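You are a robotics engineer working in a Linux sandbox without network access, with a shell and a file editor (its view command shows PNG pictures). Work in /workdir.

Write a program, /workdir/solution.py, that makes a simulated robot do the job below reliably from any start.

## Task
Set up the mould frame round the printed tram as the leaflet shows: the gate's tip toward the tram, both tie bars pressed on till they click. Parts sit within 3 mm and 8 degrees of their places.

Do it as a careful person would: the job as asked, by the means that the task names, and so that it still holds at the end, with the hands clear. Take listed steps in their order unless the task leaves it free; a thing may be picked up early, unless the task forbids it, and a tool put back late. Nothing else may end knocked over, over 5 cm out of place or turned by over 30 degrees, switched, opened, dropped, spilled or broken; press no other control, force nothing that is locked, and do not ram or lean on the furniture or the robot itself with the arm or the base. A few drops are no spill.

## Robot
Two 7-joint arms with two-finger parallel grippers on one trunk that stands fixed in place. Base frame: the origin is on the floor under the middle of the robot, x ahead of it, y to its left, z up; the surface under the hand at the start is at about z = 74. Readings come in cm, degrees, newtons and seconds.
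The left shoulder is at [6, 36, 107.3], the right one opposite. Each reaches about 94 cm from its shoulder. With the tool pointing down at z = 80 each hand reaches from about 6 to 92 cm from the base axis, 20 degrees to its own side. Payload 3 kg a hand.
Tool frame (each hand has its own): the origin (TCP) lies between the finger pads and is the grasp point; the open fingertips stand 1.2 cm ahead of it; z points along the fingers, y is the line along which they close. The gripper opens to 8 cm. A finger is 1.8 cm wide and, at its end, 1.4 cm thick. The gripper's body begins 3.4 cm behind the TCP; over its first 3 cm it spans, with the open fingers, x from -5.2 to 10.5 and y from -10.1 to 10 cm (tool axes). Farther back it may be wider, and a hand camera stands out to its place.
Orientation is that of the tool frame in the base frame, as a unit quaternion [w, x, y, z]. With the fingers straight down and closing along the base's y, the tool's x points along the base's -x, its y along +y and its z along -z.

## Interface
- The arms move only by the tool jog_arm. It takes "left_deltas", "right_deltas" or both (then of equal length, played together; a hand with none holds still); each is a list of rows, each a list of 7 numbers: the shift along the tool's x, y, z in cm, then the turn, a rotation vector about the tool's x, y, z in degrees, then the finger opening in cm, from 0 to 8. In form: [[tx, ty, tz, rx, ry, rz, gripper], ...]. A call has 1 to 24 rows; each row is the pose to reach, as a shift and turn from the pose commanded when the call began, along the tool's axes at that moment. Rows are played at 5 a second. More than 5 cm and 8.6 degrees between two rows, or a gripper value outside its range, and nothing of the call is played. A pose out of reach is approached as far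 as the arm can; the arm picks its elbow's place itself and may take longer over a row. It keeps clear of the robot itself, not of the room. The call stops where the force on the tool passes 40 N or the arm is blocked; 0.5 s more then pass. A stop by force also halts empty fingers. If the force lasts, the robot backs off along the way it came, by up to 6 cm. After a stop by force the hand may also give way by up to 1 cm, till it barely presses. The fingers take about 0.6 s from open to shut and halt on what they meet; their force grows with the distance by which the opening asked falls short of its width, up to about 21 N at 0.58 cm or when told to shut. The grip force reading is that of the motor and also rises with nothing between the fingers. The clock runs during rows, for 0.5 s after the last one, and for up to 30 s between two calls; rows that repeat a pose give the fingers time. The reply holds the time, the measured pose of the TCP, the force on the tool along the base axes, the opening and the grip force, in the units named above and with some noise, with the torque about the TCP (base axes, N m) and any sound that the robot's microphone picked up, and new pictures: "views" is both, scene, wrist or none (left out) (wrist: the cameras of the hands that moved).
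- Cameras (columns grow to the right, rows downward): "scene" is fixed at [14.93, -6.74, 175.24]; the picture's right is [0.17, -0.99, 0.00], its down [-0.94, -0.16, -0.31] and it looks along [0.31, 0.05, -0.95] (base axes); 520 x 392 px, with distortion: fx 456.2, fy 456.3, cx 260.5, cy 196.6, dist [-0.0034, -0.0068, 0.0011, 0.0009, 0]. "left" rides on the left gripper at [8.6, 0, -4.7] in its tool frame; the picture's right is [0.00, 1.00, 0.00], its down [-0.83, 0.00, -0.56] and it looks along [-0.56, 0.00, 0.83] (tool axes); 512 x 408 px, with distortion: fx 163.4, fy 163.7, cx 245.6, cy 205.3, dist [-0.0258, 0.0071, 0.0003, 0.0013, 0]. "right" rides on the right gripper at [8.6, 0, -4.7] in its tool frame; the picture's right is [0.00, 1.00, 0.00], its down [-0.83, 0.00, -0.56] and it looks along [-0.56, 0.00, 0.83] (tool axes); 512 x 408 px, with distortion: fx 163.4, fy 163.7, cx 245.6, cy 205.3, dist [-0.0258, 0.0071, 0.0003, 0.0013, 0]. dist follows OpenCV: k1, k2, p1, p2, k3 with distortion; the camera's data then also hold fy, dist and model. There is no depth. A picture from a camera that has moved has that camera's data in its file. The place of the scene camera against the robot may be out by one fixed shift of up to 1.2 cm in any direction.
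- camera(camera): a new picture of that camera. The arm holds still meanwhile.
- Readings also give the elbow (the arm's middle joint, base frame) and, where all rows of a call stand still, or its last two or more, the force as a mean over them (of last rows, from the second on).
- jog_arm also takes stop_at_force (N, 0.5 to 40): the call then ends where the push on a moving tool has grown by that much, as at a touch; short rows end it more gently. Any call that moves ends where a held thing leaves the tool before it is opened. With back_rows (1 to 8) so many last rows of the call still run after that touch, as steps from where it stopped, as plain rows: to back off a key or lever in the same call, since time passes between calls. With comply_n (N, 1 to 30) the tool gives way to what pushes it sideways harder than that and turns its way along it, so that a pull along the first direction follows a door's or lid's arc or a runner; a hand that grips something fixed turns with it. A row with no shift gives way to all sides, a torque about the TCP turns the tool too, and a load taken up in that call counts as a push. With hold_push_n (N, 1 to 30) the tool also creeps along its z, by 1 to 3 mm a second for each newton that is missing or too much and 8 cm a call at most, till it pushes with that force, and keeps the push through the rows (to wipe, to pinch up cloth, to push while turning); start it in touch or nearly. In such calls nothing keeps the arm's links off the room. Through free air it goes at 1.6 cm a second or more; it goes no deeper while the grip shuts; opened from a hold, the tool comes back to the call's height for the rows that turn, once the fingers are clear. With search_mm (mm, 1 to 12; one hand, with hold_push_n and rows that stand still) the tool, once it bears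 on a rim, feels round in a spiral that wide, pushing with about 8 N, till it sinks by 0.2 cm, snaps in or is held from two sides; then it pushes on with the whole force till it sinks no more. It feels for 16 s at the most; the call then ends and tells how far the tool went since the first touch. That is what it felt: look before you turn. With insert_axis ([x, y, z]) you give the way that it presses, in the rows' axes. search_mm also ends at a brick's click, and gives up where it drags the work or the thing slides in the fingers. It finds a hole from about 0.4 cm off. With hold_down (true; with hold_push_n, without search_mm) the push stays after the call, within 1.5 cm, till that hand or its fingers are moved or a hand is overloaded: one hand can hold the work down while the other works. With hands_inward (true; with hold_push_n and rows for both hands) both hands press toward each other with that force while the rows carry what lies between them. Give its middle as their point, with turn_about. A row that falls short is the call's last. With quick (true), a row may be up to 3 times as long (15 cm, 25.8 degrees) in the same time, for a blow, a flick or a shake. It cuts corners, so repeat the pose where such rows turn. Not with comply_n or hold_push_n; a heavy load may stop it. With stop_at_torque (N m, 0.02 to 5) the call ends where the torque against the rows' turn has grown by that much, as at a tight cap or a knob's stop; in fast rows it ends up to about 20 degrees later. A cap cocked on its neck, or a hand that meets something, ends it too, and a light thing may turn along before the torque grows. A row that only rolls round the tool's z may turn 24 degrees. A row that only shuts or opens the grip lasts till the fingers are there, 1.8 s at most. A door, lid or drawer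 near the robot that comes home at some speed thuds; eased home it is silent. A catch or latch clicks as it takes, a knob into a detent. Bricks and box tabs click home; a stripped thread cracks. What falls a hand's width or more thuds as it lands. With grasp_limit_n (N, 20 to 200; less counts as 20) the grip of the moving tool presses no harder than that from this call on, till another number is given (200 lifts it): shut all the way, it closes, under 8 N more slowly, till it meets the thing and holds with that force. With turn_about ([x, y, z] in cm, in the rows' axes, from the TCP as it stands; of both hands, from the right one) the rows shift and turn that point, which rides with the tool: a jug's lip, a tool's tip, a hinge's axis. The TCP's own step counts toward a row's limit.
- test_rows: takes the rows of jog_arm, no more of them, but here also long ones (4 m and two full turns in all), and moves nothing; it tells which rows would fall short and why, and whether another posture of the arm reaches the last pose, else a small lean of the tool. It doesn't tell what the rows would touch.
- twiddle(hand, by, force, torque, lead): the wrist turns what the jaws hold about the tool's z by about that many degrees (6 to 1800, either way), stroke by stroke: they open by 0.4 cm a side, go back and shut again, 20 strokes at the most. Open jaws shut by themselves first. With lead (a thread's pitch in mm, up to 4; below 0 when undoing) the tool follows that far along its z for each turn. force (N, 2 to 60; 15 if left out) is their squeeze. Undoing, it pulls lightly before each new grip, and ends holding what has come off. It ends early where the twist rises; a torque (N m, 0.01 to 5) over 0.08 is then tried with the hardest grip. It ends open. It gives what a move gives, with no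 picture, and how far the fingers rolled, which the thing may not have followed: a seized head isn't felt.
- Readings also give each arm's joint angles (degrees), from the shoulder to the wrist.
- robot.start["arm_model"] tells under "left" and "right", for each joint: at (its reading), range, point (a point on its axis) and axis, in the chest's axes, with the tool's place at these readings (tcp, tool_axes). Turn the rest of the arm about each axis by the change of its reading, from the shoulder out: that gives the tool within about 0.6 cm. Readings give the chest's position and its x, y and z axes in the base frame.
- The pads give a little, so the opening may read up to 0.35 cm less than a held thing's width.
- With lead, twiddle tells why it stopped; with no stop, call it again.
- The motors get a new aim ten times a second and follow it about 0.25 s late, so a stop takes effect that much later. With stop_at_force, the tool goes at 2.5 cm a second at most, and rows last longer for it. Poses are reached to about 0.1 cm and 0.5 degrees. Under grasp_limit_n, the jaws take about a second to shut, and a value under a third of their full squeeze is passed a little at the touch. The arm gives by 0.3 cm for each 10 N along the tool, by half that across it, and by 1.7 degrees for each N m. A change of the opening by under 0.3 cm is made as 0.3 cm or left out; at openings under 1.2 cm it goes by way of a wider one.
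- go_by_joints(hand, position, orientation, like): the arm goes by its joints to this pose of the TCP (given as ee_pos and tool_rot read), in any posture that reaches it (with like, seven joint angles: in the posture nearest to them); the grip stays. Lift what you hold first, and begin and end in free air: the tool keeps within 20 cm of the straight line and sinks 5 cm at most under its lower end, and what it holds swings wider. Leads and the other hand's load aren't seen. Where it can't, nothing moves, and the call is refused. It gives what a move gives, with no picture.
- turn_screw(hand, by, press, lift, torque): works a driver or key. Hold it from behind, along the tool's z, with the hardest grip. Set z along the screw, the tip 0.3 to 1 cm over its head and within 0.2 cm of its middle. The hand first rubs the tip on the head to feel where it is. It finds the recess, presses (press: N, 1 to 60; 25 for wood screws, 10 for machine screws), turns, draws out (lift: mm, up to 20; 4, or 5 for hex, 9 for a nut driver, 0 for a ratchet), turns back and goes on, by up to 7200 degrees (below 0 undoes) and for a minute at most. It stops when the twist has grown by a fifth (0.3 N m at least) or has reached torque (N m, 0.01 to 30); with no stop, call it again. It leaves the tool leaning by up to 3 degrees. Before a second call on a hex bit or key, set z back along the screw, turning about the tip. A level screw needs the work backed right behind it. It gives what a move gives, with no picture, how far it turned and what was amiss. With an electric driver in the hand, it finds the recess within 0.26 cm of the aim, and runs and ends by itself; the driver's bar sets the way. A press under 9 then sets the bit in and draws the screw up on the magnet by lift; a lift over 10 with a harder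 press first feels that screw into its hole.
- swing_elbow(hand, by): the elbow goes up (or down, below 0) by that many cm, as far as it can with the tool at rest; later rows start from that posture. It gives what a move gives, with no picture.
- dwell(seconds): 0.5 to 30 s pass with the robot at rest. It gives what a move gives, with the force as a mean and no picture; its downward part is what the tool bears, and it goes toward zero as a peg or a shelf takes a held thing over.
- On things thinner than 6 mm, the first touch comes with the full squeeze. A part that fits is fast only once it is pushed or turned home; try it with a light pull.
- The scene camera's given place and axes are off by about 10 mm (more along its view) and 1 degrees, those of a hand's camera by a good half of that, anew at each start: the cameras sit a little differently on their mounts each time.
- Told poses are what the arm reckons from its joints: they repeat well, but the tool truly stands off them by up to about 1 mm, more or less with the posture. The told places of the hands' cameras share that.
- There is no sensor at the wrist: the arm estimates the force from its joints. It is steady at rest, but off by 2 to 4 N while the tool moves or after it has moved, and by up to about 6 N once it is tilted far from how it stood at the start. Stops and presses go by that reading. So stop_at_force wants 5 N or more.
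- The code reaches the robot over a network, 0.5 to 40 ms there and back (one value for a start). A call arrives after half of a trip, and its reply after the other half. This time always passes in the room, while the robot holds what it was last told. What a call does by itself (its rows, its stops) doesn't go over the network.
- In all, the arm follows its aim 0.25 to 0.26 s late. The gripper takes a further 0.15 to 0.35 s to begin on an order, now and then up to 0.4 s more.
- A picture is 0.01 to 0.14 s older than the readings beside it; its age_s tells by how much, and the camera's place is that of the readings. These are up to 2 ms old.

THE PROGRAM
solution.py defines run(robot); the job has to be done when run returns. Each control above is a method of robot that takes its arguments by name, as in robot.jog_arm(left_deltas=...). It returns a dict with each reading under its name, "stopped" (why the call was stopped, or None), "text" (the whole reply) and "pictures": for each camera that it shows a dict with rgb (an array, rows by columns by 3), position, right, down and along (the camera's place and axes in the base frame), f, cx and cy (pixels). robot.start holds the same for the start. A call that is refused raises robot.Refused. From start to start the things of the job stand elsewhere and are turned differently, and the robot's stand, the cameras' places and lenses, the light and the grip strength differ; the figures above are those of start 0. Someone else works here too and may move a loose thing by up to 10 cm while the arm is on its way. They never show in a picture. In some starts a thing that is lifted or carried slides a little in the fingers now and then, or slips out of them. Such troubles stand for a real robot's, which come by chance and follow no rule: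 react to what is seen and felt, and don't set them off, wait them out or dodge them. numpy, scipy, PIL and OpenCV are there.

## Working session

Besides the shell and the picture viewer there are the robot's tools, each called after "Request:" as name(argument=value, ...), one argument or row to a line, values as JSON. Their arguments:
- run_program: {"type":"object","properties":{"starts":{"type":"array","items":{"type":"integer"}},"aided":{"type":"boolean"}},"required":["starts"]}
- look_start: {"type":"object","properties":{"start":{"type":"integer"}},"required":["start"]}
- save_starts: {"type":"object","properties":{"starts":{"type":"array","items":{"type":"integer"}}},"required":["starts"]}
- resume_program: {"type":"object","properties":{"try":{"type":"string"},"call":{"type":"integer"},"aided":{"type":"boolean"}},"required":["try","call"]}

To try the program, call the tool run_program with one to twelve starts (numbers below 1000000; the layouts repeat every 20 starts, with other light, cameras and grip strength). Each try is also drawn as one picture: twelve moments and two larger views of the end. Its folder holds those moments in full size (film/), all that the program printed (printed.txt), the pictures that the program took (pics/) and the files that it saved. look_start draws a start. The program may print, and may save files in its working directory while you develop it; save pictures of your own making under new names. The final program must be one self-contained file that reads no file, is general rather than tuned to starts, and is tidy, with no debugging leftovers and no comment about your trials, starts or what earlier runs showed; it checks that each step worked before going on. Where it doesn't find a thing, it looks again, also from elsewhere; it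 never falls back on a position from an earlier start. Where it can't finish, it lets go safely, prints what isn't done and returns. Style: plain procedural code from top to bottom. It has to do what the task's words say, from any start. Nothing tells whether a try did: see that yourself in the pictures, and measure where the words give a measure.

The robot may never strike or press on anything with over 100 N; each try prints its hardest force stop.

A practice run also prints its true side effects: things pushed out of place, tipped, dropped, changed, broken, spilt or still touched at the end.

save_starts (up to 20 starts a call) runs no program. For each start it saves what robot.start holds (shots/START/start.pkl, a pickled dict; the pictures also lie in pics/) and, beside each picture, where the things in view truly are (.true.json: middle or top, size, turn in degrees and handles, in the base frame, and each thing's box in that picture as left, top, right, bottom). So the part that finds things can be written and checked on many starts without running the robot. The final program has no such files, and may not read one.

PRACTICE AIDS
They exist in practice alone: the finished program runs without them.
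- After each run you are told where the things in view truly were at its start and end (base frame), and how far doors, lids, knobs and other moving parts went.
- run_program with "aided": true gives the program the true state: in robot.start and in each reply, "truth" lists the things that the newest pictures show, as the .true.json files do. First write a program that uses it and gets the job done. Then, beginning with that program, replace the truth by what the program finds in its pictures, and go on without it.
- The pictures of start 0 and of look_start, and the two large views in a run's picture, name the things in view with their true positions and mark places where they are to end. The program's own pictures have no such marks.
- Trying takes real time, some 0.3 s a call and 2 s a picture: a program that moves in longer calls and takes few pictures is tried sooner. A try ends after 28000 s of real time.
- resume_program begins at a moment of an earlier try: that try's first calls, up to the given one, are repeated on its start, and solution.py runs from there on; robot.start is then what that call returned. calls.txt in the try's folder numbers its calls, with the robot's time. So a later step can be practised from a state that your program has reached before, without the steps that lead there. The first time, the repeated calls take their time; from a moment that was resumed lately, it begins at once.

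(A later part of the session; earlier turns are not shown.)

```bash
cd /workdir && cat src/h_plan.py src/k_pick.py src/y_run.py src/z_dev.py
```

```text
# ---------------------------------------------------------------- choosing a grasp

GRIPS = {  # heights of the grasp point over the part's foot, its offsets along the part, the turns that look alike
    "bed": ((1.45, 1.9, 2.3), (0, 1.5, 3, 4.5), (0,)),
    "cone": ((1.35, 1.55, 1.75), (0, 0.45), range(0, 360, 15)),
    "tram": ((1.9, 2.2, 2.55), (0, 0.8, 1.6), (0, 180)),
    "gate": ((1.9, 2.2, 2.55), (0,), (0,)),
    "long wall": ((4.55, 5.0), (0, 1, 2), (0, 180)),
    "short wall": ((4.55, 5.0), (0, 0.6), (0, 180)),
    "tie bar": ((1.35, 1.6, 1.9), (0, 1, 2, 3.1), (0, 180)),
}
MARGIN_COST = {0.0: np.inf, 0.1: 4.0, 0.2: 1.5, 0.4: 0.3, 0.8: 0.0}
DETOUR_COST = 2.5


@functools.cache
def grasp_options(kind):
    """The ways to hold a part, cheapest first: the tool's pose on it, its width there and the opening to come with."""
    heights, offsets, alike = GRIPS[kind]
    options = []
    for yaw in sorted({0, 180, *alike, *((90, 270) if kind == "tram" else ())}):
        across = apply(turn("z", -yaw), SHAPES[kind].corners)[:, 1]
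        crosswise = kind == "tram" and yaw % 180 > 0
        for offset in {0} if crosswise else {*offsets, *(-x for x in offsets)}:
            for height in heights:
                for lean in (0, 10, -10, 20, -20, 30, 40):
                    for spare in (1.4, 0.8):
                        grip = turn("z", yaw) @ shift(offset, 0, height) @ turn("y", lean) @ DOWN
                        cost = (2 * abs(offset) / max(*offsets, 0.1) + 2 * (height - heights[0]) + 0.07 * abs(lean)
                                + 0.6 * (spare < 1) + 1.5 * crosswise)
                        options.append(SimpleNamespace(cost=cost, grip=grip, width=np.ptp(across),
                                                       opening=max(np.ptp(across) + spare, 1.3)))
    return sorted(options, key=lambda option: option.cost)


def posture_cost(hand, tool):
    """How awkward a pose of the tool is for an arm."""
    roll, reach, over = abs(heading(hand, tool)[1]), spare_reach(hand, tool), -SIDE[hand] * tool[1, 3]
    if roll > 162 or reach < 0.8 or over > 24:
        return np.inf
    return 0.002 * roll + 0.03 * max(roll - 130, 0) + 0.15 * max(5 - reach, 0) + 0.01 * max(over + 5, 0)


def release_opening(option):
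    return max(option.width + 0.7, 1.3)


def sight_cost(kind, pose, grip):
    """How much of a part the base would hide from the camera of the hand that holds it."""
    eye = apply(pose @ grip, np.array([8.6, 0, -4.7]))
    return 1.5 * hidden(apply(shift(z=0.7) @ pose, SHAPES[kind].corners[::3]), eye, job.things[:1]).mean()


def best_goal(kind, hand, option, goals, room, limit):
    """The cheapest of the goals at which a part held so can be set down, with its cost."""
    best = limit, None
    for cost, goal in sorted(((posture_cost(hand, goal @ option.grip), goal) for goal in goals), key=lambda c: c[0]):
        if cost < best[0]:
            cost += 0.2 * MARGIN_COST[clearance(room, goal @ option.grip, release_opening(option))]
        if cost < best[0]:
            cost += sight_cost(kind, goal, option.grip)
        if cost < best[0]:
            best = cost, goal
    return best


def plan_grasp(part, places, room, limit):
    """The best hand and grasp for a part, if one costs less than the limit.
    Its goal is None where the part must first be set down in the open."""
    goals = [job.things[0].pose @ place @ turn("z", angle) for place in places for angle in GRIPS[part.kind][2]]
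    best = None
    for option in grasp_options(part.kind):
        if option.cost >= limit:
            break
        tool = part.pose @ option.grip
        costs = {hand: option.cost + posture_cost(hand, tool) for hand in SIDE}
        if min(costs.values()) >= limit:
            continue
        extra = MARGIN_COST[clearance(room, tool, option.opening)]
        if min(costs.values()) + extra >= limit:
            continue
        extra += sight_cost(part.kind, part.pose, option.grip)
        for hand, cost in costs.items():
            detour = np.inf if "wall" in part.kind else DETOUR_COST
            onward, goal = best_goal(part.kind, hand, option, goals, room, min(detour, limit - cost - extra + 0.01))
            if cost + extra + onward < limit:
                limit = cost + extra + onward
                best = SimpleNamespace(**{**vars(option), "cost": limit}, hand=hand, goal=goal)
    return best


def plan_slide(part, places, room):
    """A way to slide a part, under the closed fingertips, to where it can be grasped."""
    outline = apply(part.pose, SHAPES[part.kind].skin)
    middle = outline.mean(0) if part.kind != "gate" else part.pose[:3, 3]
    slides = []
    for distance in (2, 3.5, 5, 7, 9.5, 12, 15):
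        for angle in np.radians(np.arange(0, 360, 22.5)):
            step = distance * np.array([np.cos(angle), np.sin(angle), 0])
            touching = [np.count_nonzero(room[0][map_cells(outline + step * share)])
                        for share in np.linspace(0, 1, int(distance / 0.4))]
            if max(np.diff(touching)) > 0 or room[-1][map_cells(outline + step)].any():
                continue
            if job.mat[map_cells(middle + step)]:
                plan = plan_grasp(make_thing(part.kind, shift(*step) @ upright(part.pose)), places, room, 3.2)
                if plan:
                    slides.append((plan.cost + 0.25 * distance, step))
        if slides and min(cost for cost, _ in slides) < 0.25 * distance + 0.8:
            break
    top = shift(*middle[:2], part.pose[2, 3] + (BED if part.kind == "bed" else SHAPES[part.kind].high[2]))
    for _, step in sorted(slides, key=lambda slide: slide[0]):
        presses = []
        for lean in (0, 15, 30, -15):
            for yaw in range(0, 360, 15):
                tool = top @ turn("z", yaw) @ turn("y", lean) @ DOWN @ shift(-0.9 * np.sign(lean), 0, -1.2)
                way = [shift(*step * share) @ tool for share in np.linspace(0, 1, 8)]
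                cost, hand = min((max(posture_cost(hand, way[0]), posture_cost(hand, way[-1])), hand) for hand in SIDE)
                for pose in way:
                    cost = max(cost, MARGIN_COST[clearance(room, pose, 0)]) if cost < np.inf else cost
                presses.append(SimpleNamespace(cost=cost + 0.07 * abs(lean), hand=hand, tool=tool, step=step))
        press = min(presses, key=lambda option: option.cost)
        if press.cost < 5:
            return press
    return None


def open_spot(part, hand, option, places, room):
    """A pose on the bare mat to which a held part can be taken, and from which it can go to its place."""
    free = cv2.distanceTransform((job.mat & (room[0] == 0)).astype(np.uint8), cv2.DIST_L2, 5)[::20, ::20] * CELL
    best = np.inf, None
    for cell in np.argsort(-free, axis=None)[:16]:
        x, y = MAP_CORNER + np.array(np.unravel_index(cell, free.shape)) * 20 * CELL
        for yaw in range(0, 360, 45):
            pose = shift(x, y, TABLE) @ turn("z", yaw)
            cost = posture_cost(hand, pose @ option.grip) - 0.1 * free.flat[cell]
            if cost < best[0] and not room[-1][map_cells(apply(pose, SHAPES[part.kind].skin))].any():
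                cost += MARGIN_COST[clearance(room, pose @ option.grip, option.opening)]
                plan = plan_grasp(make_thing(part.kind, pose), places, room, min(best[0] - cost, DETOUR_COST))
                if plan:
                    best = cost + plan.cost, pose
    return best[1]


def upright(pose):
    return shift(*pose[:3, 3]) @ turn("z", np.degrees(np.arctan2(pose[1, 0], pose[0, 0])))


PLACES = {  # where the parts go, in the frame's axes
    "bed": [shift(0, 0, PLATE)],
    "cone": [shift(u, v, PLATE + BED) for u, v in BED_STUDS],
    "tram": [shift(TRAM_POCKET, 0, PLATE + POCKET)],
    "gate": [shift(GATE_POCKET, 0, PLATE + POCKET)],
    "long wall": [shift(0, side * LONG_SLOT, PLATE) for side in (1, -1)],
    "short wall": [shift(side * SHORT_SLOT, 0, PLATE) @ turn("z", 90) for side in (1, -1)],
    "tie bar": [shift(side * SHORT_SLOT, 0, POST) @ turn("z", 90) for side in (1, -1)],
}


# ---------------------------------------------------------------- picking up

def besides(part):
    return [thing for thing in job.things if thing is not part]


def refit(part, views, slack=1.0):
    """Sharpens the pose of a resting part. Returns whether it is still about where it was."""
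    trial = make_thing(part.kind, part.pose)
    free = 0 if part.kind == "cone" else 1
    trial.pose, _ = fit(trial, views, besides(part), np.r_[0.5, 0.5, 0.1, 0.3, 0.3, 5 * free] * slack, (6, 4, 3))
    trial.pose, support = fit(trial, views, besides(part), (0.2, 0.2, 0.1, 0.5, 0.5, 2 * free), (2, 1.5, 1.5))
    if support * colour_match(trial, views[-1:], [thing for thing in besides(part) if thing.kind != "block"]) < 0.15:
        return False
    part.pose = trial.pose
    return True


def pick(part, plan):
    """Comes down on a part, looking all the way, and grips it. Returns its pose in the hand, or None."""
    hand, views = plan.hand, []
    job.opening[hand] = plan.opening
    if not travel(hand, shift(z=9) @ part.pose @ plan.grip):
        return None
    for height in (3, 0, None):
        views.append(take_view(hand))
        before = part.pose
        if not refit(part, views) or apart(before, part.pose) > (0.6 if height == 3 else 0.25):
            return None
        goal = upright(part.pose) @ plan.grip
        if height == 3 and not move(hand, shift(z=3) @ goal) or height == 0 and lower(hand, goal) > 0.2:
            return None
    width = set_opening(hand, 0)
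    if abs(width - plan.width + 0.1) > 0.3:
        return None
    view = take_view(hand)
    held = inverse(view.tool) @ part.pose
    error = to_row(held @ plan.grip)
    part.pose = view.tool @ from_row(error * [1, 0, 1, 0, 1, 0]) @ inverse(plan.grip)
    part.pose, _ = fit(part, [view], besides(part), (0.02, 0.04, 0.01, 0.2, 0.2, 0.4), (2, 1.5, 1.5), view.tool)
    return inverse(view.tool) @ part.pose


def slide(part, press):
    """Presses the closed fingertips on a part and slides it over the table."""
    hand = press.hand
    job.opening[hand] = 0
    if not travel(hand, shift(z=6) @ press.tool):
        return False
    before = part.pose
    if not refit(part, [take_view(hand)]) or apart(before, part.pose) > 0.6:
        return False
    tool = shift(*(part.pose - before)[:2, 3]) @ press.tool
    move(hand, shift(z=1) @ tool)
    lower(hand, shift(z=-0.9) @ tool, 6)
    start = shift(z=-0.2) @ tool_pose(hand)
    jog(hand, [start] * 2 + path(hand, start, shift(*press.step) @ start, 0.6))
    move(hand, shift(z=8) @ job.aim[hand])
    part.pose = shift(*press.step) @ part.pose
    return False


def set_down(part, plan, held, places):
    hand = plan.hand
    spot = open_spot(part, hand, plan, places, make_room(job.things))
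    travel(hand, shift(z=1) @ spot @ inverse(held), 14)
    lower(hand, shift(z=-0.1) @ spot @ inverse(held), 6)
    set_opening(hand, plan.opening)
    part.pose = spot
    job.things.append(part)


# ---------------------------------------------------------------- putting in

ENTRY = {"bed": STUD - PLATE, "cone": 0.6, "tram": 0.5, "gate": 0.5, "long wall": STUD - PLATE,
         "short wall": STUD - PLATE, "tie bar": STUD - POST}


def sight(hand, part, held):
    """Looks at the part in the hand and at the base under it."""
    view = take_view(hand)
    part.pose = view.tool @ held
    fit(part, [view], besides(part), (0.2, 0.05, 0.3, 0.3, 4, 0.5), (4, 3, 2, 1.5), view.tool)
    base = make_thing("base", job.base[hand])
    base.pose, _ = fit(base, [view], job.things[1:], (0.15, 0.15, 0.1, 0.2, 0.2, 0.3), (4, 3, 2, 1.5))
    for bed in job.things:
        if bed.kind == "bed" and bed.place is not None:
            bed.pose = base.pose @ bed.place
            fit(bed, [view], [base] + besides(bed)[1:], (0.1, 0.1, 0.05, 0.1, 0.1, 0.3), (3, 2, 1.5))
    return base.pose


def put_in(part, plan, held):
    hand, kind = plan.hand, part.kind
    place = inverse(job.things[0].pose) @ plan.goal
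    base = job.base[hand]
    travel(hand, shift(z=max(ENTRY[kind] + 1.5, 5)) @ base @ place @ inverse(held), 14)
    job.things.append(part)
    base = sight(hand, part, held)
    move(hand, shift(z=ENTRY[kind] + 0.5) @ base @ place @ inverse(held), 2.0)
    base = sight(hand, part, held)
    goal = base @ place @ inverse(held)
    if "wall" in kind:
        lower(hand, shift(z=POST - PLATE - 0.2) @ goal)
        for along in (0.15, -0.15, 0):
            jog(hand, [shift(z=POST - PLATE - 0.2) @ goal @ shift(along)] * 2)
    short = lower(hand, shift(z=-0.1) @ goal)
    if kind == "tie bar":
        jog(hand, [job.aim[hand]] * 12, hold_push_n=25)
    elif short > 0.3:
        jog(hand, [job.aim[hand]] * 5, hold_push_n=10, search_mm=2.5)
    base = sight(hand, part, held)
    set_opening(hand, release_opening(plan))
    part.pose, part.place = base @ place, place
    move(hand, shift(z=7) @ tool_pose(hand), 2.0)
    view = take_view(hand)
    fit(part, [view], besides(part), (0.2, 0.2, 0.2, 2, 2, 2), (4, 3, 2, 1.5))


def run(robot):
    job.robot, job.reply = robot, robot.start
    job.aim = {hand: tool_pose(hand) for hand in SIDE}
    job.opening = {hand: 8.0 for hand in SIDE}
    job.mount = {hand: np.eye(4) for hand in SIDE}
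    job.base, job.things, job.surroundings = {}, [], np.zeros(MAP_SIZE, np.float32)
    survey()
    for kind, places in PLACES.items():
        for place in places:
            for attempt in range(5):
                loose = [thing for thing in job.things if thing.kind == kind and thing.place is None]
                plans = [(plan_grasp(part, [place], make_room(besides(part)), 6), part) for part in loose]
                plan, part = min(plans, key=lambda p: p[0].cost if p[0] else np.inf)
                if plan is None:
                    plan = plan_slide(part, [place], make_room(besides(part)))
                    slide(part, plan)
                else:
                    held = pick(part, plan)
                    if held is not None:
                        job.things = besides(part)
                        move(plan.hand, shift(z=3) @ job.aim[plan.hand], 1.0)
                        if plan.goal is None:
                            set_down(part, plan, held, [place])
                            continue
                        put_in(part, plan, held)
                        break
                    set_opening(plan.hand, plan.opening)
                move(plan.hand, shift(z=TABLE + 22 - job.aim[plan.hand][2, 3]) @ job.aim[plan.hand])
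                found = find(kind, [take_view(plan.hand)], besides(part), part.pose[:2, 3], 14, 1)
                if found:
                    part.pose = found[0].pose
    for hand in SIDE:
        travel(hand, parking(hand), 24)


# ======== development hooks (not part of the final program)
import pickle as _pk, time as _tm, sys as _sys, re as _re
np.set_printoptions(suppress=True, linewidth=200, precision=2)
_n = [0]; _calls = [0]; _fits = []
_logf = open('log.txt', 'w')
def _log(*a):
    f = _sys._getframe(2); names = []
    while f and len(names) < 2:
        if f.f_code.co_name[0] not in '<_' and f.f_code.co_name not in ('fit', 'jog'): names.append(f.f_code.co_name)
        f = f.f_back
    print('#%d' % _calls[0], '<'.join(names), *a, file=_logf, flush=True)
def _show(T): return '(%.2f %.2f %.2f|%.1f t%.1f)' % (*T[:3, 3], np.degrees(np.arctan2(T[1, 0], T[0, 0])), np.degrees(np.arccos(min(1, abs(T[2, 2])))))
_make_view = make_view
def make_view(hand, picture, tool, opening):
    v = _make_view(hand, picture, tool, opening)
    v.n = _n[0]; _n[0] += 1
    p = {k: x for k, x in picture.items() if k != 'rgb'}
    p['png'] = cv2.imencode('.png', picture['rgb'])[1]
    _pk.dump((hand, p, tool, opening, [(t.kind, t.pose, t.place) for t in job.things]), open('view%03d.pkl' % v.n, 'wb'))
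    return v
_fit = fit
def fit(thing, views, others, spread, reaches, frame=None, *a, **k):
    T, s = _fit(thing, views, others, spread, reaches, frame, *a, **k)
    if _sys._getframe(1).f_code.co_name not in ('best_fit', 'walls_in', 'find_base'):
        F = shift(*thing.pose[:3, 3]) if frame is None else frame
        _fits.append((thing.kind, thing.pose, T, [v.n for v in views], [(t.kind, t.pose) for t in others], spread, reaches, frame))
        _log('fit%d' % (len(_fits) - 1), thing.kind, 'v%d' % views[-1].n, _show(T), 'd' if frame is None else 'dF', to_row(inverse(F) @ T @ inverse(thing.pose) @ F), 's%.2f' % s)
    return T, s
_jog = jog
def jog(hand, poses, **o):
    r = _jog(hand, poses, **o)
    t = job.reply['text']; snd = [l for l in t.split('\n') if not _re.match(r'time|left_|right_|chest|stopped', l) and l.strip()]
    if o or r or snd or _sys._getframe(1).f_code.co_name != 'move':
        _log('jog', hand[0], o or '', _show(tool_pose(hand)), 'miss', tool_pose(hand)[:3, 3] - poses[-1][:3, 3], 'F', reading(hand, 'wrist_force'), 'w%.2f' % reading(hand, 'grip_width'), (r or '')[:90], snd or '')
    return r
_plan = plan_grasp
def plan_grasp(part, *a, **k):
    p = _plan(part, *a, **k)
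    if _sys._getframe(1).f_code.co_name not in ('plan_slide', 'open_spot'):
        _log('PLAN', part.kind, _show(part.pose), p and '%s cost %.1f grip %s open %.1f %s' % (p.hand, p.cost, _show(p.grip), p.opening, 'RELAY' if p.goal is None else ''))
    return p
_slide = plan_slide
def plan_slide(part, *a, **k):
    t = _tm.process_time(); p = _slide(part, *a, **k)
    _log('SLIDE', part.kind, _show(part.pose), p and '%s cost %.1f tool %s step %s' % (p.hand, p.cost, _show(p.tool), p.step), '%.1fs' % (_tm.process_time() - t))
    return p
class _Robot:
    def __init__(s, r): s.r = r; s.start = r.start; s.Refused = r.Refused
    def __getattr__(s, name):
        def call(**k):
            _calls[0] += 1
            r = getattr(s.r, name)(**k)
            print('#%d' % _calls[0], name, r.get('text'), file=_raw, flush=True)
            if r.get('truth'): _truth[_n[0]] = r['truth']
            return r
        return call
_raw = open('raw.txt', 'w'); _truth = {}
_run = run
def run(robot):
    try:
        _run(_Robot(robot))
    finally:
        _pk.dump({k: x for k, x in vars(job).items() if k in ('mount', 'base')}, open('job.pkl', 'wb'))
        _pk.dump((_fits, _truth), open('fits.pkl', 'wb'))
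        np.savez_compressed('maps.npz', s=job.surroundings, m=getattr(job, 'mat', 0))
```

```bash
cd /workdir && cat dv.py sf.py && ls runs && ls runs/012_start10 | head -80
```

```text
"""offline helpers on top of the sources"""
import glob, pickle, json, sys, time, os
src=''.join(open(f).read() for f in sorted(glob.glob('/workdir/src/[a-y]_*.py')))
exec(compile(src,'sol','exec'),globals())
np.set_printoptions(suppress=True,linewidth=200,precision=2)
job.mount={h:np.eye(4) for h in SIDE}
def oldview(f,hand,opening=8):
    p=pickle.load(open(f,'rb')); T=shift(*p['pose'][0]); T[:3,:3]=p['pose'][1]
    v=make_view(hand,p,T,opening); v.area=open_area(v); return v
def survey_views(s):
    d=glob.glob(f'/workdir/runs/00[89]_start{s}')[0]
    return {n:oldview(f'{d}/{n}.pkl','right' if n[0]=='r' else 'left') for n in['r0','r1','l0','l1']}
KN={'parting bed':'bed','printed tram':'tram','pouring gate':'gate','locating cone':'cone','long mould wall':'long wall','short mould wall':'short wall','tie bar':'tie bar','slotted block':'block'}
def from_truth(t):
    k=KN[t['name']]; T=shift(*t['centre'][:2],t['foot_top_z'][0])@turn('z',t['yaw']+(90 if k=='tie bar' else 0))
    if k=='gate': T=T@shift(0.99)
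    return make_thing(k,T)
def truth(s):
    out={}
    for f in glob.glob(f'/workdir/shots/{s%20}/pics/*.true.json'):
        for t in json.load(open(f))['things']:
            if t['name'] in KN: out[(t['name'],tuple(t['centre']))]=from_truth(t)
    return list(out.values())
def yaw_of(T): return np.degrees(np.arctan2(T[1,0],T[0,0]))
def show(T): return '(%.2f %.2f %.2f | %.1f tilt %.1f)'%(*T[:3,3],yaw_of(T),np.degrees(np.arccos(min(1,abs(T[2,2])))))
def overlay(v,things,others=(),sc=3,pad=15,crop=True,text=''):
    im=cv2.resize(np.clip(v.image,0,255).astype(np.uint8),None,fx=sc,fy=sc,interpolation=cv2.INTER_CUBIC); U=[]
    c,_=cv2.findContours(cv2.resize(v.area,None,fx=sc,fy=sc,interpolation=cv2.INTER_NEAREST),cv2.RETR_LIST,cv2.CHAIN_APPROX_SIMPLE); cv2.drawContours(im,c,-1,(255,0,255),1)
    for t in things:
        P,_=visible_edges(v,t,[o for o in list(things)+list(others) if o is not t]); uv=project(v,P); U.append(uv)
        for q in (uv+0.5)*sc-0.5: cv2.circle(im,(int(q[0]*16),int(q[1]*16)),12,(0,255,255),-1,cv2.LINE_AA,4)
    U=np.vstack(U) if U else []
    if crop and len(U):
        a=np.maximum(U.min(0)-pad,0)*sc; b=np.minimum(U.max(0)+pad,[512,408])*sc
        im=im[int(a[1]):int(b[1]),int(a[0]):int(b[0])].copy()
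    if text: cv2.putText(im,text,(3,14),0,0.5,(255,255,0),1)
    return im
def tile(ims,cols,f='/workdir/v/a.png',W=None):
    ims=[i for i in ims if i.size]
    if W: ims=[cv2.resize(i,None,fx=W/max(i.shape[:2]),fy=W/max(i.shape[:2]),interpolation=cv2.INTER_AREA) for i in ims]
    H=max(i.shape[0] for i in ims); W=max(i.shape[1] for i in ims)
    ims=[cv2.copyMakeBorder(i,0,H-i.shape[0],0,W-i.shape[1],0) for i in ims]
    while len(ims)%cols: ims.append(ims[0]*0)
    cv2.imwrite(f,np.vstack([np.hstack(ims[i:i+cols]) for i in range(0,len(ims),cols)])[...,::-1])
def loadview(d,n):
    hand,p,tool,op,mount=pickle.load(open(f'{d}/view{n:03d}.pkl','rb'))
    p['rgb']=cv2.imdecode(p['png'],1); v=make_view(hand,p,tool,op); v.area=open_area(v); v.n=n; return v
def loadrun(d,upto=1000):
    d=d if '/' in d else '/workdir/runs/'+d
    for k,x in pickle.load(open(d+'/job.pkl','rb')).items(): setattr(job,k,x)
    return [loadview(d,n) for n in range(min(upto,len(glob.glob(d+'/view*.pkl'))))]
def hmap(H,top=20):
    im=cv2.applyColorMap(np.clip(np.sqrt(np.maximum(H,0)/top)*255,0,255).astype(np.uint8),cv2.COLORMAP_TURBO)[::-1,::-1,::-1]
    return np.ascontiguousarray(im)
def loadview(d,n):
    hand,p,tool,op,things=pickle.load(open(f'{d}/view{n:03d}.pkl','rb'))
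    p['rgb']=cv2.imdecode(p['png'],1); v=make_view(hand,p,tool,op); v.area=open_area(v); v.n=n
    v.things=[make_thing(k,T) for k,T,_ in things] if isinstance(things,list) else []; return v
def rundir(d):
    d=d if '/' in d else '/workdir/runs/'+d
    for k,x in pickle.load(open(d+'/job.pkl','rb')).items(): setattr(job,k,x)
    return d
"""sf.py run cols width fit numbers (or vN for whole views): overlays of logged fits"""
from dv import *
d=rundir(sys.argv[1]); F,_=pickle.load(open(d+'/fits.pkl','rb')); ims=[]
for a in sys.argv[4:]:
    if a[0]=='v': v=loadview(d,int(a[1:])); ims.append(overlay(v,v.things,crop=False,sc=2,text=a)); continue
    if a[0]=='p': v=loadview(d,int(a[1:])); ims.append(overlay(v,[],crop=False,sc=2,text=a)); continue
    if a[0]=='c': v=loadview(d,int(a[1:])); ims.append(overlay(v,[],crop=False,sc=4)[600:1400,580:1380]); continue
    allv=a[-1]=='+'; k,T0,T,vs,oth,*_=F[int(a.rstrip('+'))]
    for n in (vs if allv else vs[-1:]):
        ims.append(overlay(loadview(d,n),[make_thing(k,T)],[make_thing(*o) for o in oth],sc=8 if k in('cone','gate') else 4,text=f'{a} v{n}'))
tile(ims,int(sys.argv[2]),W=int(sys.argv[3]))
002_start1
003_start0
004_start0
005_start0
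006_start0
007_start0
008_start0
008_start1
008_start2
008_start3
008_start4
008_start5
008_start6
008_start7
008_start8
008_start9
009_start10
009_start11
009_start12
009_start13
009_start14
009_start15
009_start16
009_start17
009_start18
009_start19
010_start11
010_start18
010_start2
010_start4
011_start12
011_start5
012_start10
012_start12
012_start5
calls.txt
film
film.png
fits.pkl
job.pkl
log.txt
maps.npz
pics
printed.txt
raw.txt
solution.py
view000.pkl
view001.pkl
view002.pkl
view003.pkl
view004.pkl
view005.pkl
view006.pkl
view007.pkl
view008.pkl
view009.pkl
view010.pkl
view011.pkl
view012.pkl
view013.pkl
view014.pkl
view015.pkl
view016.pkl
view017.pkl
view018.pkl
view019.pkl
view020.pkl
view021.pkl
view022.pkl
view023.pkl
view024.pkl
view025.pkl
view026.pkl
view027.pkl
view028.pkl
view029.pkl
view030.pkl
view031.pkl
view032.pkl
view033.pkl
view034.pkl
view035.pkl
view036.pkl
view037.pkl
view038.pkl
view039.pkl
view040.pkl
view041.pkl
view042.pkl
view043.pkl
view044.pkl
view045.pkl
view046.pkl
view047.pkl
view048.pkl
view049.pkl
view050.pkl
view051.pkl
view052.pkl
view053.pkl
view054.pkl
view055.pkl
view056.pkl
view057.pkl
view058.pkl
view059.pkl
view060.pkl
view061.pkl
view062.pkl
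view063.pkl
view064.pkl
view065.pkl
view066.pkl
view067.pkl
view068.pkl
```

View /workdir/runs/012_start12/film.png

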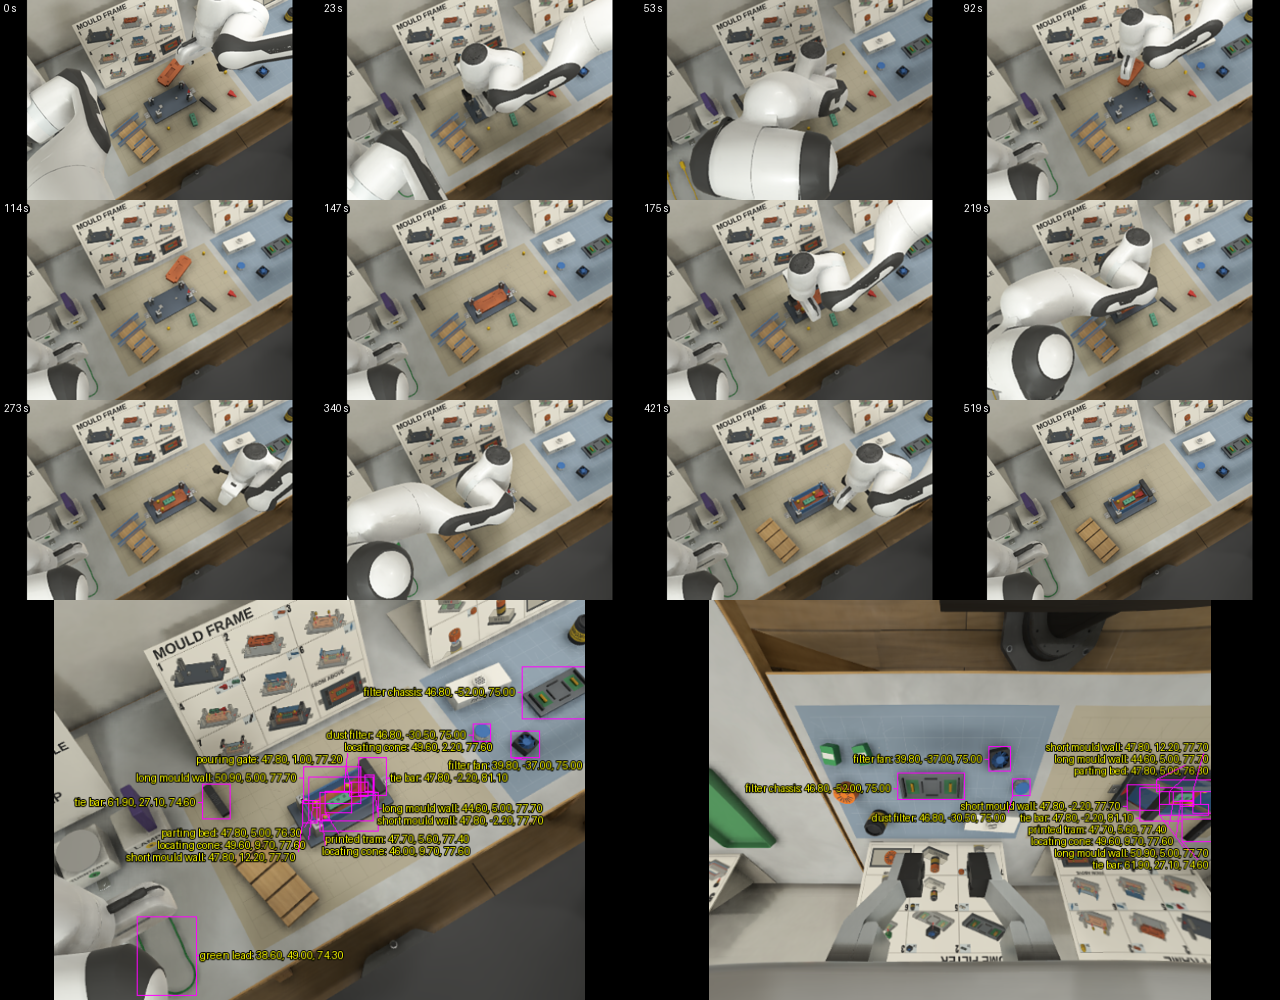

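```bash
cd /workdir && cat > lg.sh <<'EOF'
#!/bin/sh
# lg.sh run  -> compact log
sed -e "s/\[[\"'].*joints allow[^\"]*\"\]\?//" runs/$1/log.txt | grep -v "move<" | cut -c1-${2:-190}
EOF
chmod +x lg.sh; ./lg.sh 012_start12 | wc; ./lg.sh 012_start12 | sed -n 1,95p
```

```text
    312    5984   36290
#27 calibrate<survey fit0 base v4 (47.84 4.99 74.00|-90.1 t0.0) d [ 0.55  0.19 -0.   -0.   -0.    0.03] s0.72
#27 calibrate<survey fit1 base v4 (47.84 4.99 74.00|-90.1 t0.0) d [-0. -0. -0. -0. -0. -0.] s0.75
#55 calibrate<survey fit2 base v16 (47.83 5.10 74.00|-90.0 t0.0) d [-0.23  0.27  0.    0.    0.    0.01] s0.77
#55 calibrate<survey fit3 base v16 (47.83 5.10 74.00|-90.0 t0.0) d [-0.    0.    0.    0.    0.    0.01] s0.83
#55 run<run PLAN bed (59.91 -2.43 73.94|-66.0 t0.3) None
#55 run<run SLIDE bed (59.91 -2.43 73.94|-66.0 t0.3) right cost 0.1 tool (59.91 -2.33 76.79|-135.0 t0.0) step [-0.77 -1.85  0.  ] 1.4s
#62 refit<slide fit4 bed v24 (59.90 -2.48 73.96|-65.9 t0.4) d [-0.02 -0.06  0.02 -0.06 -0.13  0.03] s0.89
#62 refit<slide fit5 bed v24 (59.90 -2.48 73.95|-65.9 t0.5) d [ 0.    0.   -0.   -0.04 -0.09 -0.03] s0.89
#64 lower<slide jog r {'stop_at_force': 6} (60.04 -2.41 76.86|-135.0 t0.1) miss [ 0.15 -0.03  0.97] F [-0.3 -0.5  1.4] w0.00 stopped in row 4 (right hand): the force on the tool changed by a
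#65 slide<run jog r  (59.19 -4.19 76.85|-135.0 t0.1) miss [-0.08  0.07  0.19] F [0.5 1.4 4.8] w0.00  
#68 run<run PLAN bed (59.68 -2.91 73.98|-65.8 t0.2) None
#68 run<run SLIDE bed (59.68 -2.91 73.98|-65.8 t0.2) right cost 0.1 tool (59.67 -2.80 76.83|-150.0 t0.0) step [-0.  -3.5  0. ] 1.1s
#71 refit<slide fit6 bed v26 (59.65 -2.93 73.97|-65.8 t0.3) d [-0.02 -0.02 -0.01  0.04 -0.12  0.  ] s0.89
#71 refit<slide fit7 bed v26 (59.65 -2.93 73.97|-65.9 t0.4) d [ 0.    0.   -0.   -0.01 -0.07 -0.02] s0.89
#73 lower<slide jog r {'stop_at_force': 6} (59.61 -2.87 76.37|-150.1 t0.1) miss [-0.03 -0.04  0.44] F [-1.6 -0.9  2.8] w0.00 stopped in row 5 (right hand): the force on the tool changed by a
#74 slide<run jog r  (59.67 -6.25 76.35|-150.1 t0.2) miss [0.06 0.12 0.18] F [0.9 2.6 4.7] w0.00  
#77 run<run PLAN bed (59.57 -6.37 74.00|-64.5 t0.1) left cost 1.9 grip (-3.00 0.00 1.45|180.0 t0.0) open 7.1 
#83 refit<pick fit8 bed v28 (59.61 -6.19 74.00|-64.4 t0.1) d [ 0.04  0.17  0.01 -0.01  0.02  0.08] s0.90
#83 refit<pick fit9 bed v28 (59.60 -6.19 74.01|-64.4 t0.1) d [-0.    0.    0.    0.02  0.08 -0.03] s0.93
#85 refit<pick fit10 bed v29 (59.61 -6.20 74.00|-64.4 t0.1) d [ 0.01 -0.01 -0.01 -0.11  0.01  0.02] s0.91
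#85 refit<pick fit11 bed v29 (59.61 -6.20 74.00|-64.4 t0.1) d [-0.    0.    0.    0.02  0.02 -0.02] s0.91
#86 lower<pick jog l {'stop_at_force': 8} (58.25 -3.47 75.44|115.6 t0.3) miss [-0.06  0.02 -0.01] F [-1.  -1.1 -1.2] w7.10  
#87 refit<pick fit12 bed v30 (59.62 -6.20 74.01|-64.4 t0.0) d [ 0.01  0.    0.01  0.03 -0.05 -0.  ] s0.84
#87 refit<pick fit13 bed v30 (59.62 -6.19 74.01|-64.5 t0.1) d [-0.    0.    0.    0.05 -0.08 -0.01] s0.85
#88 set_opening<pick jog l  (58.25 -3.47 75.44|115.6 t0.3) miss [-0.06  0.02 -0.01] F [-1.4 -1.  -0.6] w5.69  
#89 pick<run fit14 bed v31 (59.66 -6.19 74.02|-64.5 t0.2) dF [-0.01  0.11 -0.   -0.07 -0.05  0.12] s0.71
#94 sight<put_in fit15 bed v32 (47.77 5.09 82.68|-90.1 t0.3) dF [-0.01 -0.08 -0.    0.07  0.    0.18] s0.80
#94 sight<put_in fit16 base v32 (47.80 5.13 73.98|-90.1 t0.1) d [-0.03  0.03 -0.02  0.1   0.09 -0.04] s0.80
#96 sight<put_in fit17 bed v33 (47.73 5.17 81.63|-90.1 t0.3) dF [-0.02 -0.05  0.01 -0.01 -0.17  0.14] s0.81
#96 sight<put_in fit18 base v33 (47.84 5.10 73.98|-90.1 t0.0) d [ 0.01  0.01 -0.02  0.04  0.03 -0.02] s0.79
#97 lower<put_in jog l {'stop_at_force': 8} (47.76 8.26 81.79|90.2 t0.1) miss [0.02 0.1  5.29] F [-1.6 -0.3  1.9] w5.69 stopped in row 5 (left hand): the force on the tool changed by as much
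#98 put_in<run jog l {'hold_push_n': 10, 'search_mm': 2.5} (47.84 8.12 76.59|90.2 t2.6) miss [ 0.08 -0.14 -5.2 ] F [-1.9 -0.3 -0.6] w5.69 stopped in row 5 (left hand): it sank and bears agai
#99 sight<put_in fit19 bed v34 (47.87 5.05 75.19|-89.9 t0.1) dF [-0.01 -0.09 -0.02  0.18  2.63 -0.05] s0.76
#99 sight<put_in fit20 base v34 (47.86 5.10 73.93|-90.0 t0.1) d [ 0.02  0.   -0.07  0.01  0.14  0.03] s0.78
#100 set_opening<put_in jog l  (47.84 8.12 76.59|90.2 t2.6) miss [0. 0. 0.] F [-2.1 -0.2  0. ] w6.38  
#102 put_in<run fit21 bed v35 (47.83 5.03 75.18|-89.9 t0.5) d [-0.03 -0.07  0.06 -0.42  0.11  0.13] s0.88
#102 run<run PLAN cone (38.44 11.40 73.94|2.2 t0.1) left cost 0.9 grip (0.00 0.00 1.55|-135.0 t0.0) open 2.8 
#102 run<run PLAN cone (47.89 -23.23 73.96|3.4 t0.1) right cost 0.2 grip (0.00 0.00 1.35|-120.0 t0.0) open 2.8 
#102 run<run PLAN cone (60.86 -20.36 73.95|2.3 t0.2) right cost 0.6 grip (0.00 0.00 1.55|-120.0 t0.0) open 2.8 
#108 refit<pick fit22 cone v36 (47.89 -23.19 73.92|3.4 t0.1) d [ 0.    0.04 -0.04  0.01 -0.02  0.  ] s0.94
#108 refit<pick fit23 cone v36 (47.90 -23.18 73.89|3.4 t0.1) d [ 0.01  0.01 -0.02  0.02 -0.02  0.  ] s0.96
#110 refit<pick fit24 cone v37 (47.91 -23.18 73.94|3.4 t0.1) d [ 0.01 -0.    0.04  0.02 -0.06 -0.  ] s0.91
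#110 refit<pick fit25 cone v37 (47.91 -23.19 73.95|3.4 t0.2) d [-0.   -0.01  0.01  0.04 -0.09 -0.  ] s0.92
#111 lower<pick jog r {'stop_at_force': 8} (47.90 -23.15 75.34|-116.7 t0.2) miss [-0.01  0.04  0.04] F [-1.  -0.1  0.6] w2.80  
#112 refit<pick fit26 cone v38 (47.91 -23.21 73.98|3.4 t0.3) d [ 0.   -0.02  0.04  0.05 -0.05 -0.  ] s0.85
#112 refit<pick fit27 cone v38 (47.91 -23.21 73.98|3.4 t0.4) d [ 0.   -0.    0.    0.07 -0.06 -0.  ] s0.84
#113 set_opening<pick jog r  (47.89 -23.14 75.34|-116.7 t0.2) miss [-0.02  0.05  0.04] F [-1.1 -0.2  0.5] w1.27  
#114 pick<run fit28 cone v39 (47.86 -23.18 73.99|3.3 t0.3) dF [-0.01  0.01 -0.   -0.    0.    0.  ] s0.75
#119 sight<put_in fit29 cone v40 (45.99 9.88 81.86|29.8 t0.2) dF [-0.17  0.02 -0.01 -0.    0.03 -0.01] s0.74
#119 sight<put_in fit30 base v40 (47.85 4.98 74.00|-90.0 t0.1) d [ 0.01 -0.01  0.   -0.06 -0.03  0.06] s0.82
#119 sight<put_in fit31 bed v40 (47.85 4.96 75.23|-90.0 t0.1) d [ 0.01 -0.02  0.04 -0.01 -0.02  0.02] s0.88
#121 sight<put_in fit32 cone v41 (46.01 9.77 78.01|29.8 t0.2) dF [-0.07  0.05 -0.05  0.02 -0.29 -0.  ] s0.82
#121 sight<put_in fit33 base v41 (47.83 5.01 73.99|-90.0 t0.0) d [-0.01  0.02 -0.01  0.04  0.02  0.1 ] s0.87
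#121 sight<put_in fit34 bed v41 (47.82 4.97 75.23|-90.0 t0.0) d [-0.   -0.04  0.06 -0.05 -0.02 -0.02] s0.83
#122 lower<put_in jog r {'stop_at_force': 8} (46.03 9.76 78.63|-90.2 t0.2) miss [-0.   -0.    0.55] F [ 0.5 -0.2 -0.5] w1.27 stopped in row 4 (right hand): the force on the tool changed by a
#123 put_in<run jog r {'hold_push_n': 10, 'search_mm': 2.5} (46.04 9.65 78.07|-89.8 t0.4) miss [ 0.01 -0.11 -0.56] F [-0.8  0.6  1. ] w1.27 stopped in row 5 (right hand): it sank and bears a
#124 sight<put_in fit35 cone v42 (46.01 9.61 76.75|30.2 t1.3) dF [-0.05  0.03 -0.04 -0.    1.84  0.  ] s0.82
#124 sight<put_in fit36 base v42 (47.82 5.02 73.95|-90.0 t0.0) d [-0.02  0.03 -0.05 -0.02 -0.04  0.1 ] s0.90
#124 sight<put_in fit37 bed v42 (47.79 4.98 75.20|-90.0 t0.1) d [-0.03 -0.04  0.06 -0.02 -0.03  0.01] s0.84
#125 set_opening<put_in jog r  (46.03 9.65 78.07|-89.8 t0.4) miss [-0.01  0.    0.  ] F [-0.7 -0.5  0.6] w2.06  
#127 put_in<run fit38 cone v43 (46.02 9.63 76.83|30.0 t0.5) d [ 0.   -0.09  0.04  0.53 -0.08 -0.05] s0.91
#127 run<run PLAN cone (38.44 11.40 73.94|2.2 t0.1) right cost 0.9 grip (0.00 0.00 1.55|-135.0 t0.0) open 2.8 
#127 run<run PLAN cone (60.86 -20.36 73.95|2.3 t0.2) right cost 0.7 grip (0.00 0.00 1.55|-120.0 t0.0) open 2.8 
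#131 refit<pick fit39 cone v44 (60.86 -20.33 73.91|2.3 t0.2) d [ 0.01  0.03 -0.04  0.01 -0.03 -0.  ] s0.92
#131 refit<pick fit40 cone v44 (60.87 -20.31 73.89|2.3 t0.3) d [ 0.01  0.01 -0.02  0.02 -0.05  0.  ] s0.92
#133 refit<pick fit41 cone v45 (60.84 -20.30 73.91|2.3 t0.3) d [-0.04  0.02  0.02  0.03 -0.04 -0.  ] s0.84
#133 refit<pick fit42 cone v45 (60.83 -20.30 73.92|2.3 t0.4) d [-0.01 -0.01  0.01  0.05 -0.03 -0.  ] s0.84
#134 lower<pick jog r {'stop_at_force': 8} (60.85 -20.28 75.44|-117.8 t0.3) miss [ 0.02  0.02 -0.03] F [-1.3 -1.9  0.5] w2.77  
#135 refit<pick fit43 cone v46 (60.83 -20.32 73.96|2.3 t0.4) d [-0.   -0.02  0.04  0.05 -0.03 -0.  ] s0.78
#135 refit<pick fit44 cone v46 (60.82 -20.33 73.97|2.3 t0.5) d [-0.01 -0.01  0.    0.07 -0.03 -0.  ] s0.78
#136 set_opening<pick jog r  (60.85 -20.29 75.44|-117.8 t0.3) miss [ 0.02  0.01 -0.03] F [-1.3 -1.7  0.3] w1.26  
#137 pick<run fit45 cone v47 (60.81 -20.32 73.97|2.2 t0.4) dF [-0.    0.02 -0.   -0.   -0.    0.  ] s0.62
#142 sight<put_in fit46 cone v48 (49.62 9.71 81.77|0.0 t0.2) dF [-0.1   0.    0.01 -0.   -0.07 -0.  ] s0.83
#142 sight<put_in fit47 base v48 (47.82 4.96 73.98|-90.0 t0.1) d [-0.01 -0.03 -0.02 -0.02  0.07  0.09] s0.81
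#142 sight<put_in fit48 bed v48 (47.81 4.94 75.21|-90.0 t0.1) d [-0.02 -0.01  0.04 -0.02 -0.02  0.02] s0.91
#144 sight<put_in fit49 cone v49 (49.58 9.71 77.89|-0.0 t0.2) dF [-0.02  0.01 -0.04 -0.   -0.31  0.  ] s0.73
#144 sight<put_in fit50 base v49 (47.81 5.00 73.98|-90.1 t0.0) d [-0.03  0.02 -0.02  0.03  0.01  0.04] s0.78
#144 sight<put_in fit51 bed v49 (47.79 4.98 75.22|-90.0 t0.0) d [-0.02 -0.02  0.05 -0.02 -0.03  0.08] s0.87
#145 lower<put_in jog r {'stop_at_force': 8} (49.70 9.70 78.22|-120.0 t0.3) miss [ 0.03 -0.04  0.03] F [-0.9 -1.   2.1] w1.26 stopped in row 4 (right hand): the force on the tool changed by 
#146 sight<put_in fit52 cone v50 (49.65 9.68 76.81|-0.0 t0.6) dF [-0.    0.01 -0.06  0.   -0.73  0.  ] s0.58
#146 sight<put_in fit53 base v50 (47.83 5.01 74.00|-90.0 t0.1) d [-0.01  0.02 -0.    0.05 -0.    0.05] s0.83
#146 sight<put_in fit54 bed v50 (47.79 4.98 75.23|-90.1 t0.0) d [-0.03 -0.03  0.05 -0.05 -0.03 -0.01] s0.88
#147 set_opening<put_in jog r  (49.70 9.70 78.22|-120.0 t0.3) miss [0. 0. 0.] F [-1.  -1.2  1.9] w2.06  
#149 put_in<run fit55 cone v51 (49.60 9.67 76.89|-0.1 t0.6) d [-0.02 -0.03  0.05  0.48 -0.28 -0.05] s0.84
#149 run<run PLAN cone (38.44 11.40 73.94|2.2 t0.1) left cost 0.8 grip (0.00 0.00 1.55|-135.0 t0.0) open 2.8 
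#155 refit<pick fit56 cone v52 (38.47 11.48 73.93|2.2 t0.1) d [ 0.03  0.08 -0.02  0.01 -0.02 -0.  ] s0.97
#155 refit<pick fit57 cone v52 (38.48 11.49 73.92|2.2 t0.1) d [ 0.01  0.01 -0.01  0.02 -0.03 -0.  ] s0.98
#157 refit<pick fit58 cone v53 (38.49 11.48 73.95|2.2 t0.1) d [ 0.01 -0.01  0.03  0.04 -0.02 -0.  ] s0.93
#157 refit<pick fit59 cone v53 (38.49 11.48 73.95|2.2 t0.2) d [-0.   -0.    0.01  0.08 -0.04  0.  ] s0.93
#158 lower<pick jog l {'stop_at_force': 8} (38.51 11.43 75.47|-132.7 t0.2) miss [ 0.02 -0.05 -0.03] F [-2.8 -1.5 -2. ] w2.78  
#159 refit<pick fit60 cone v54 (38.49 11.48 73.95|2.2 t0.3) d [ 0.    0.01 -0.    0.03 -0.03 -0.  ] s0.87
#159 refit<pick fit61 cone v54 (38.49 11.49 73.95|2.2 t0.4) d [ 0.    0.    0.    0.07 -0.06  0.  ] s0.87
#160 set_opening<pick jog l  (38.51 11.43 75.47|-132.7 t0.2) miss [ 0.02 -0.05 -0.03] F [-2.9 -1.6 -2. ] w1.25  
#161 pick<run fit62 cone v55 (38.50 11.48 73.95|2.3 t0.4) dF [-0.    0.04 -0.   -0.   -0.   -0.  ] s0.84
#166 sight<put_in fit63 cone v56 (49.61 2.40 81.75|-135.1 t0.3) dF [ 0.04 -0.    0.12  0.    0.49  0.  ] s0.88
```

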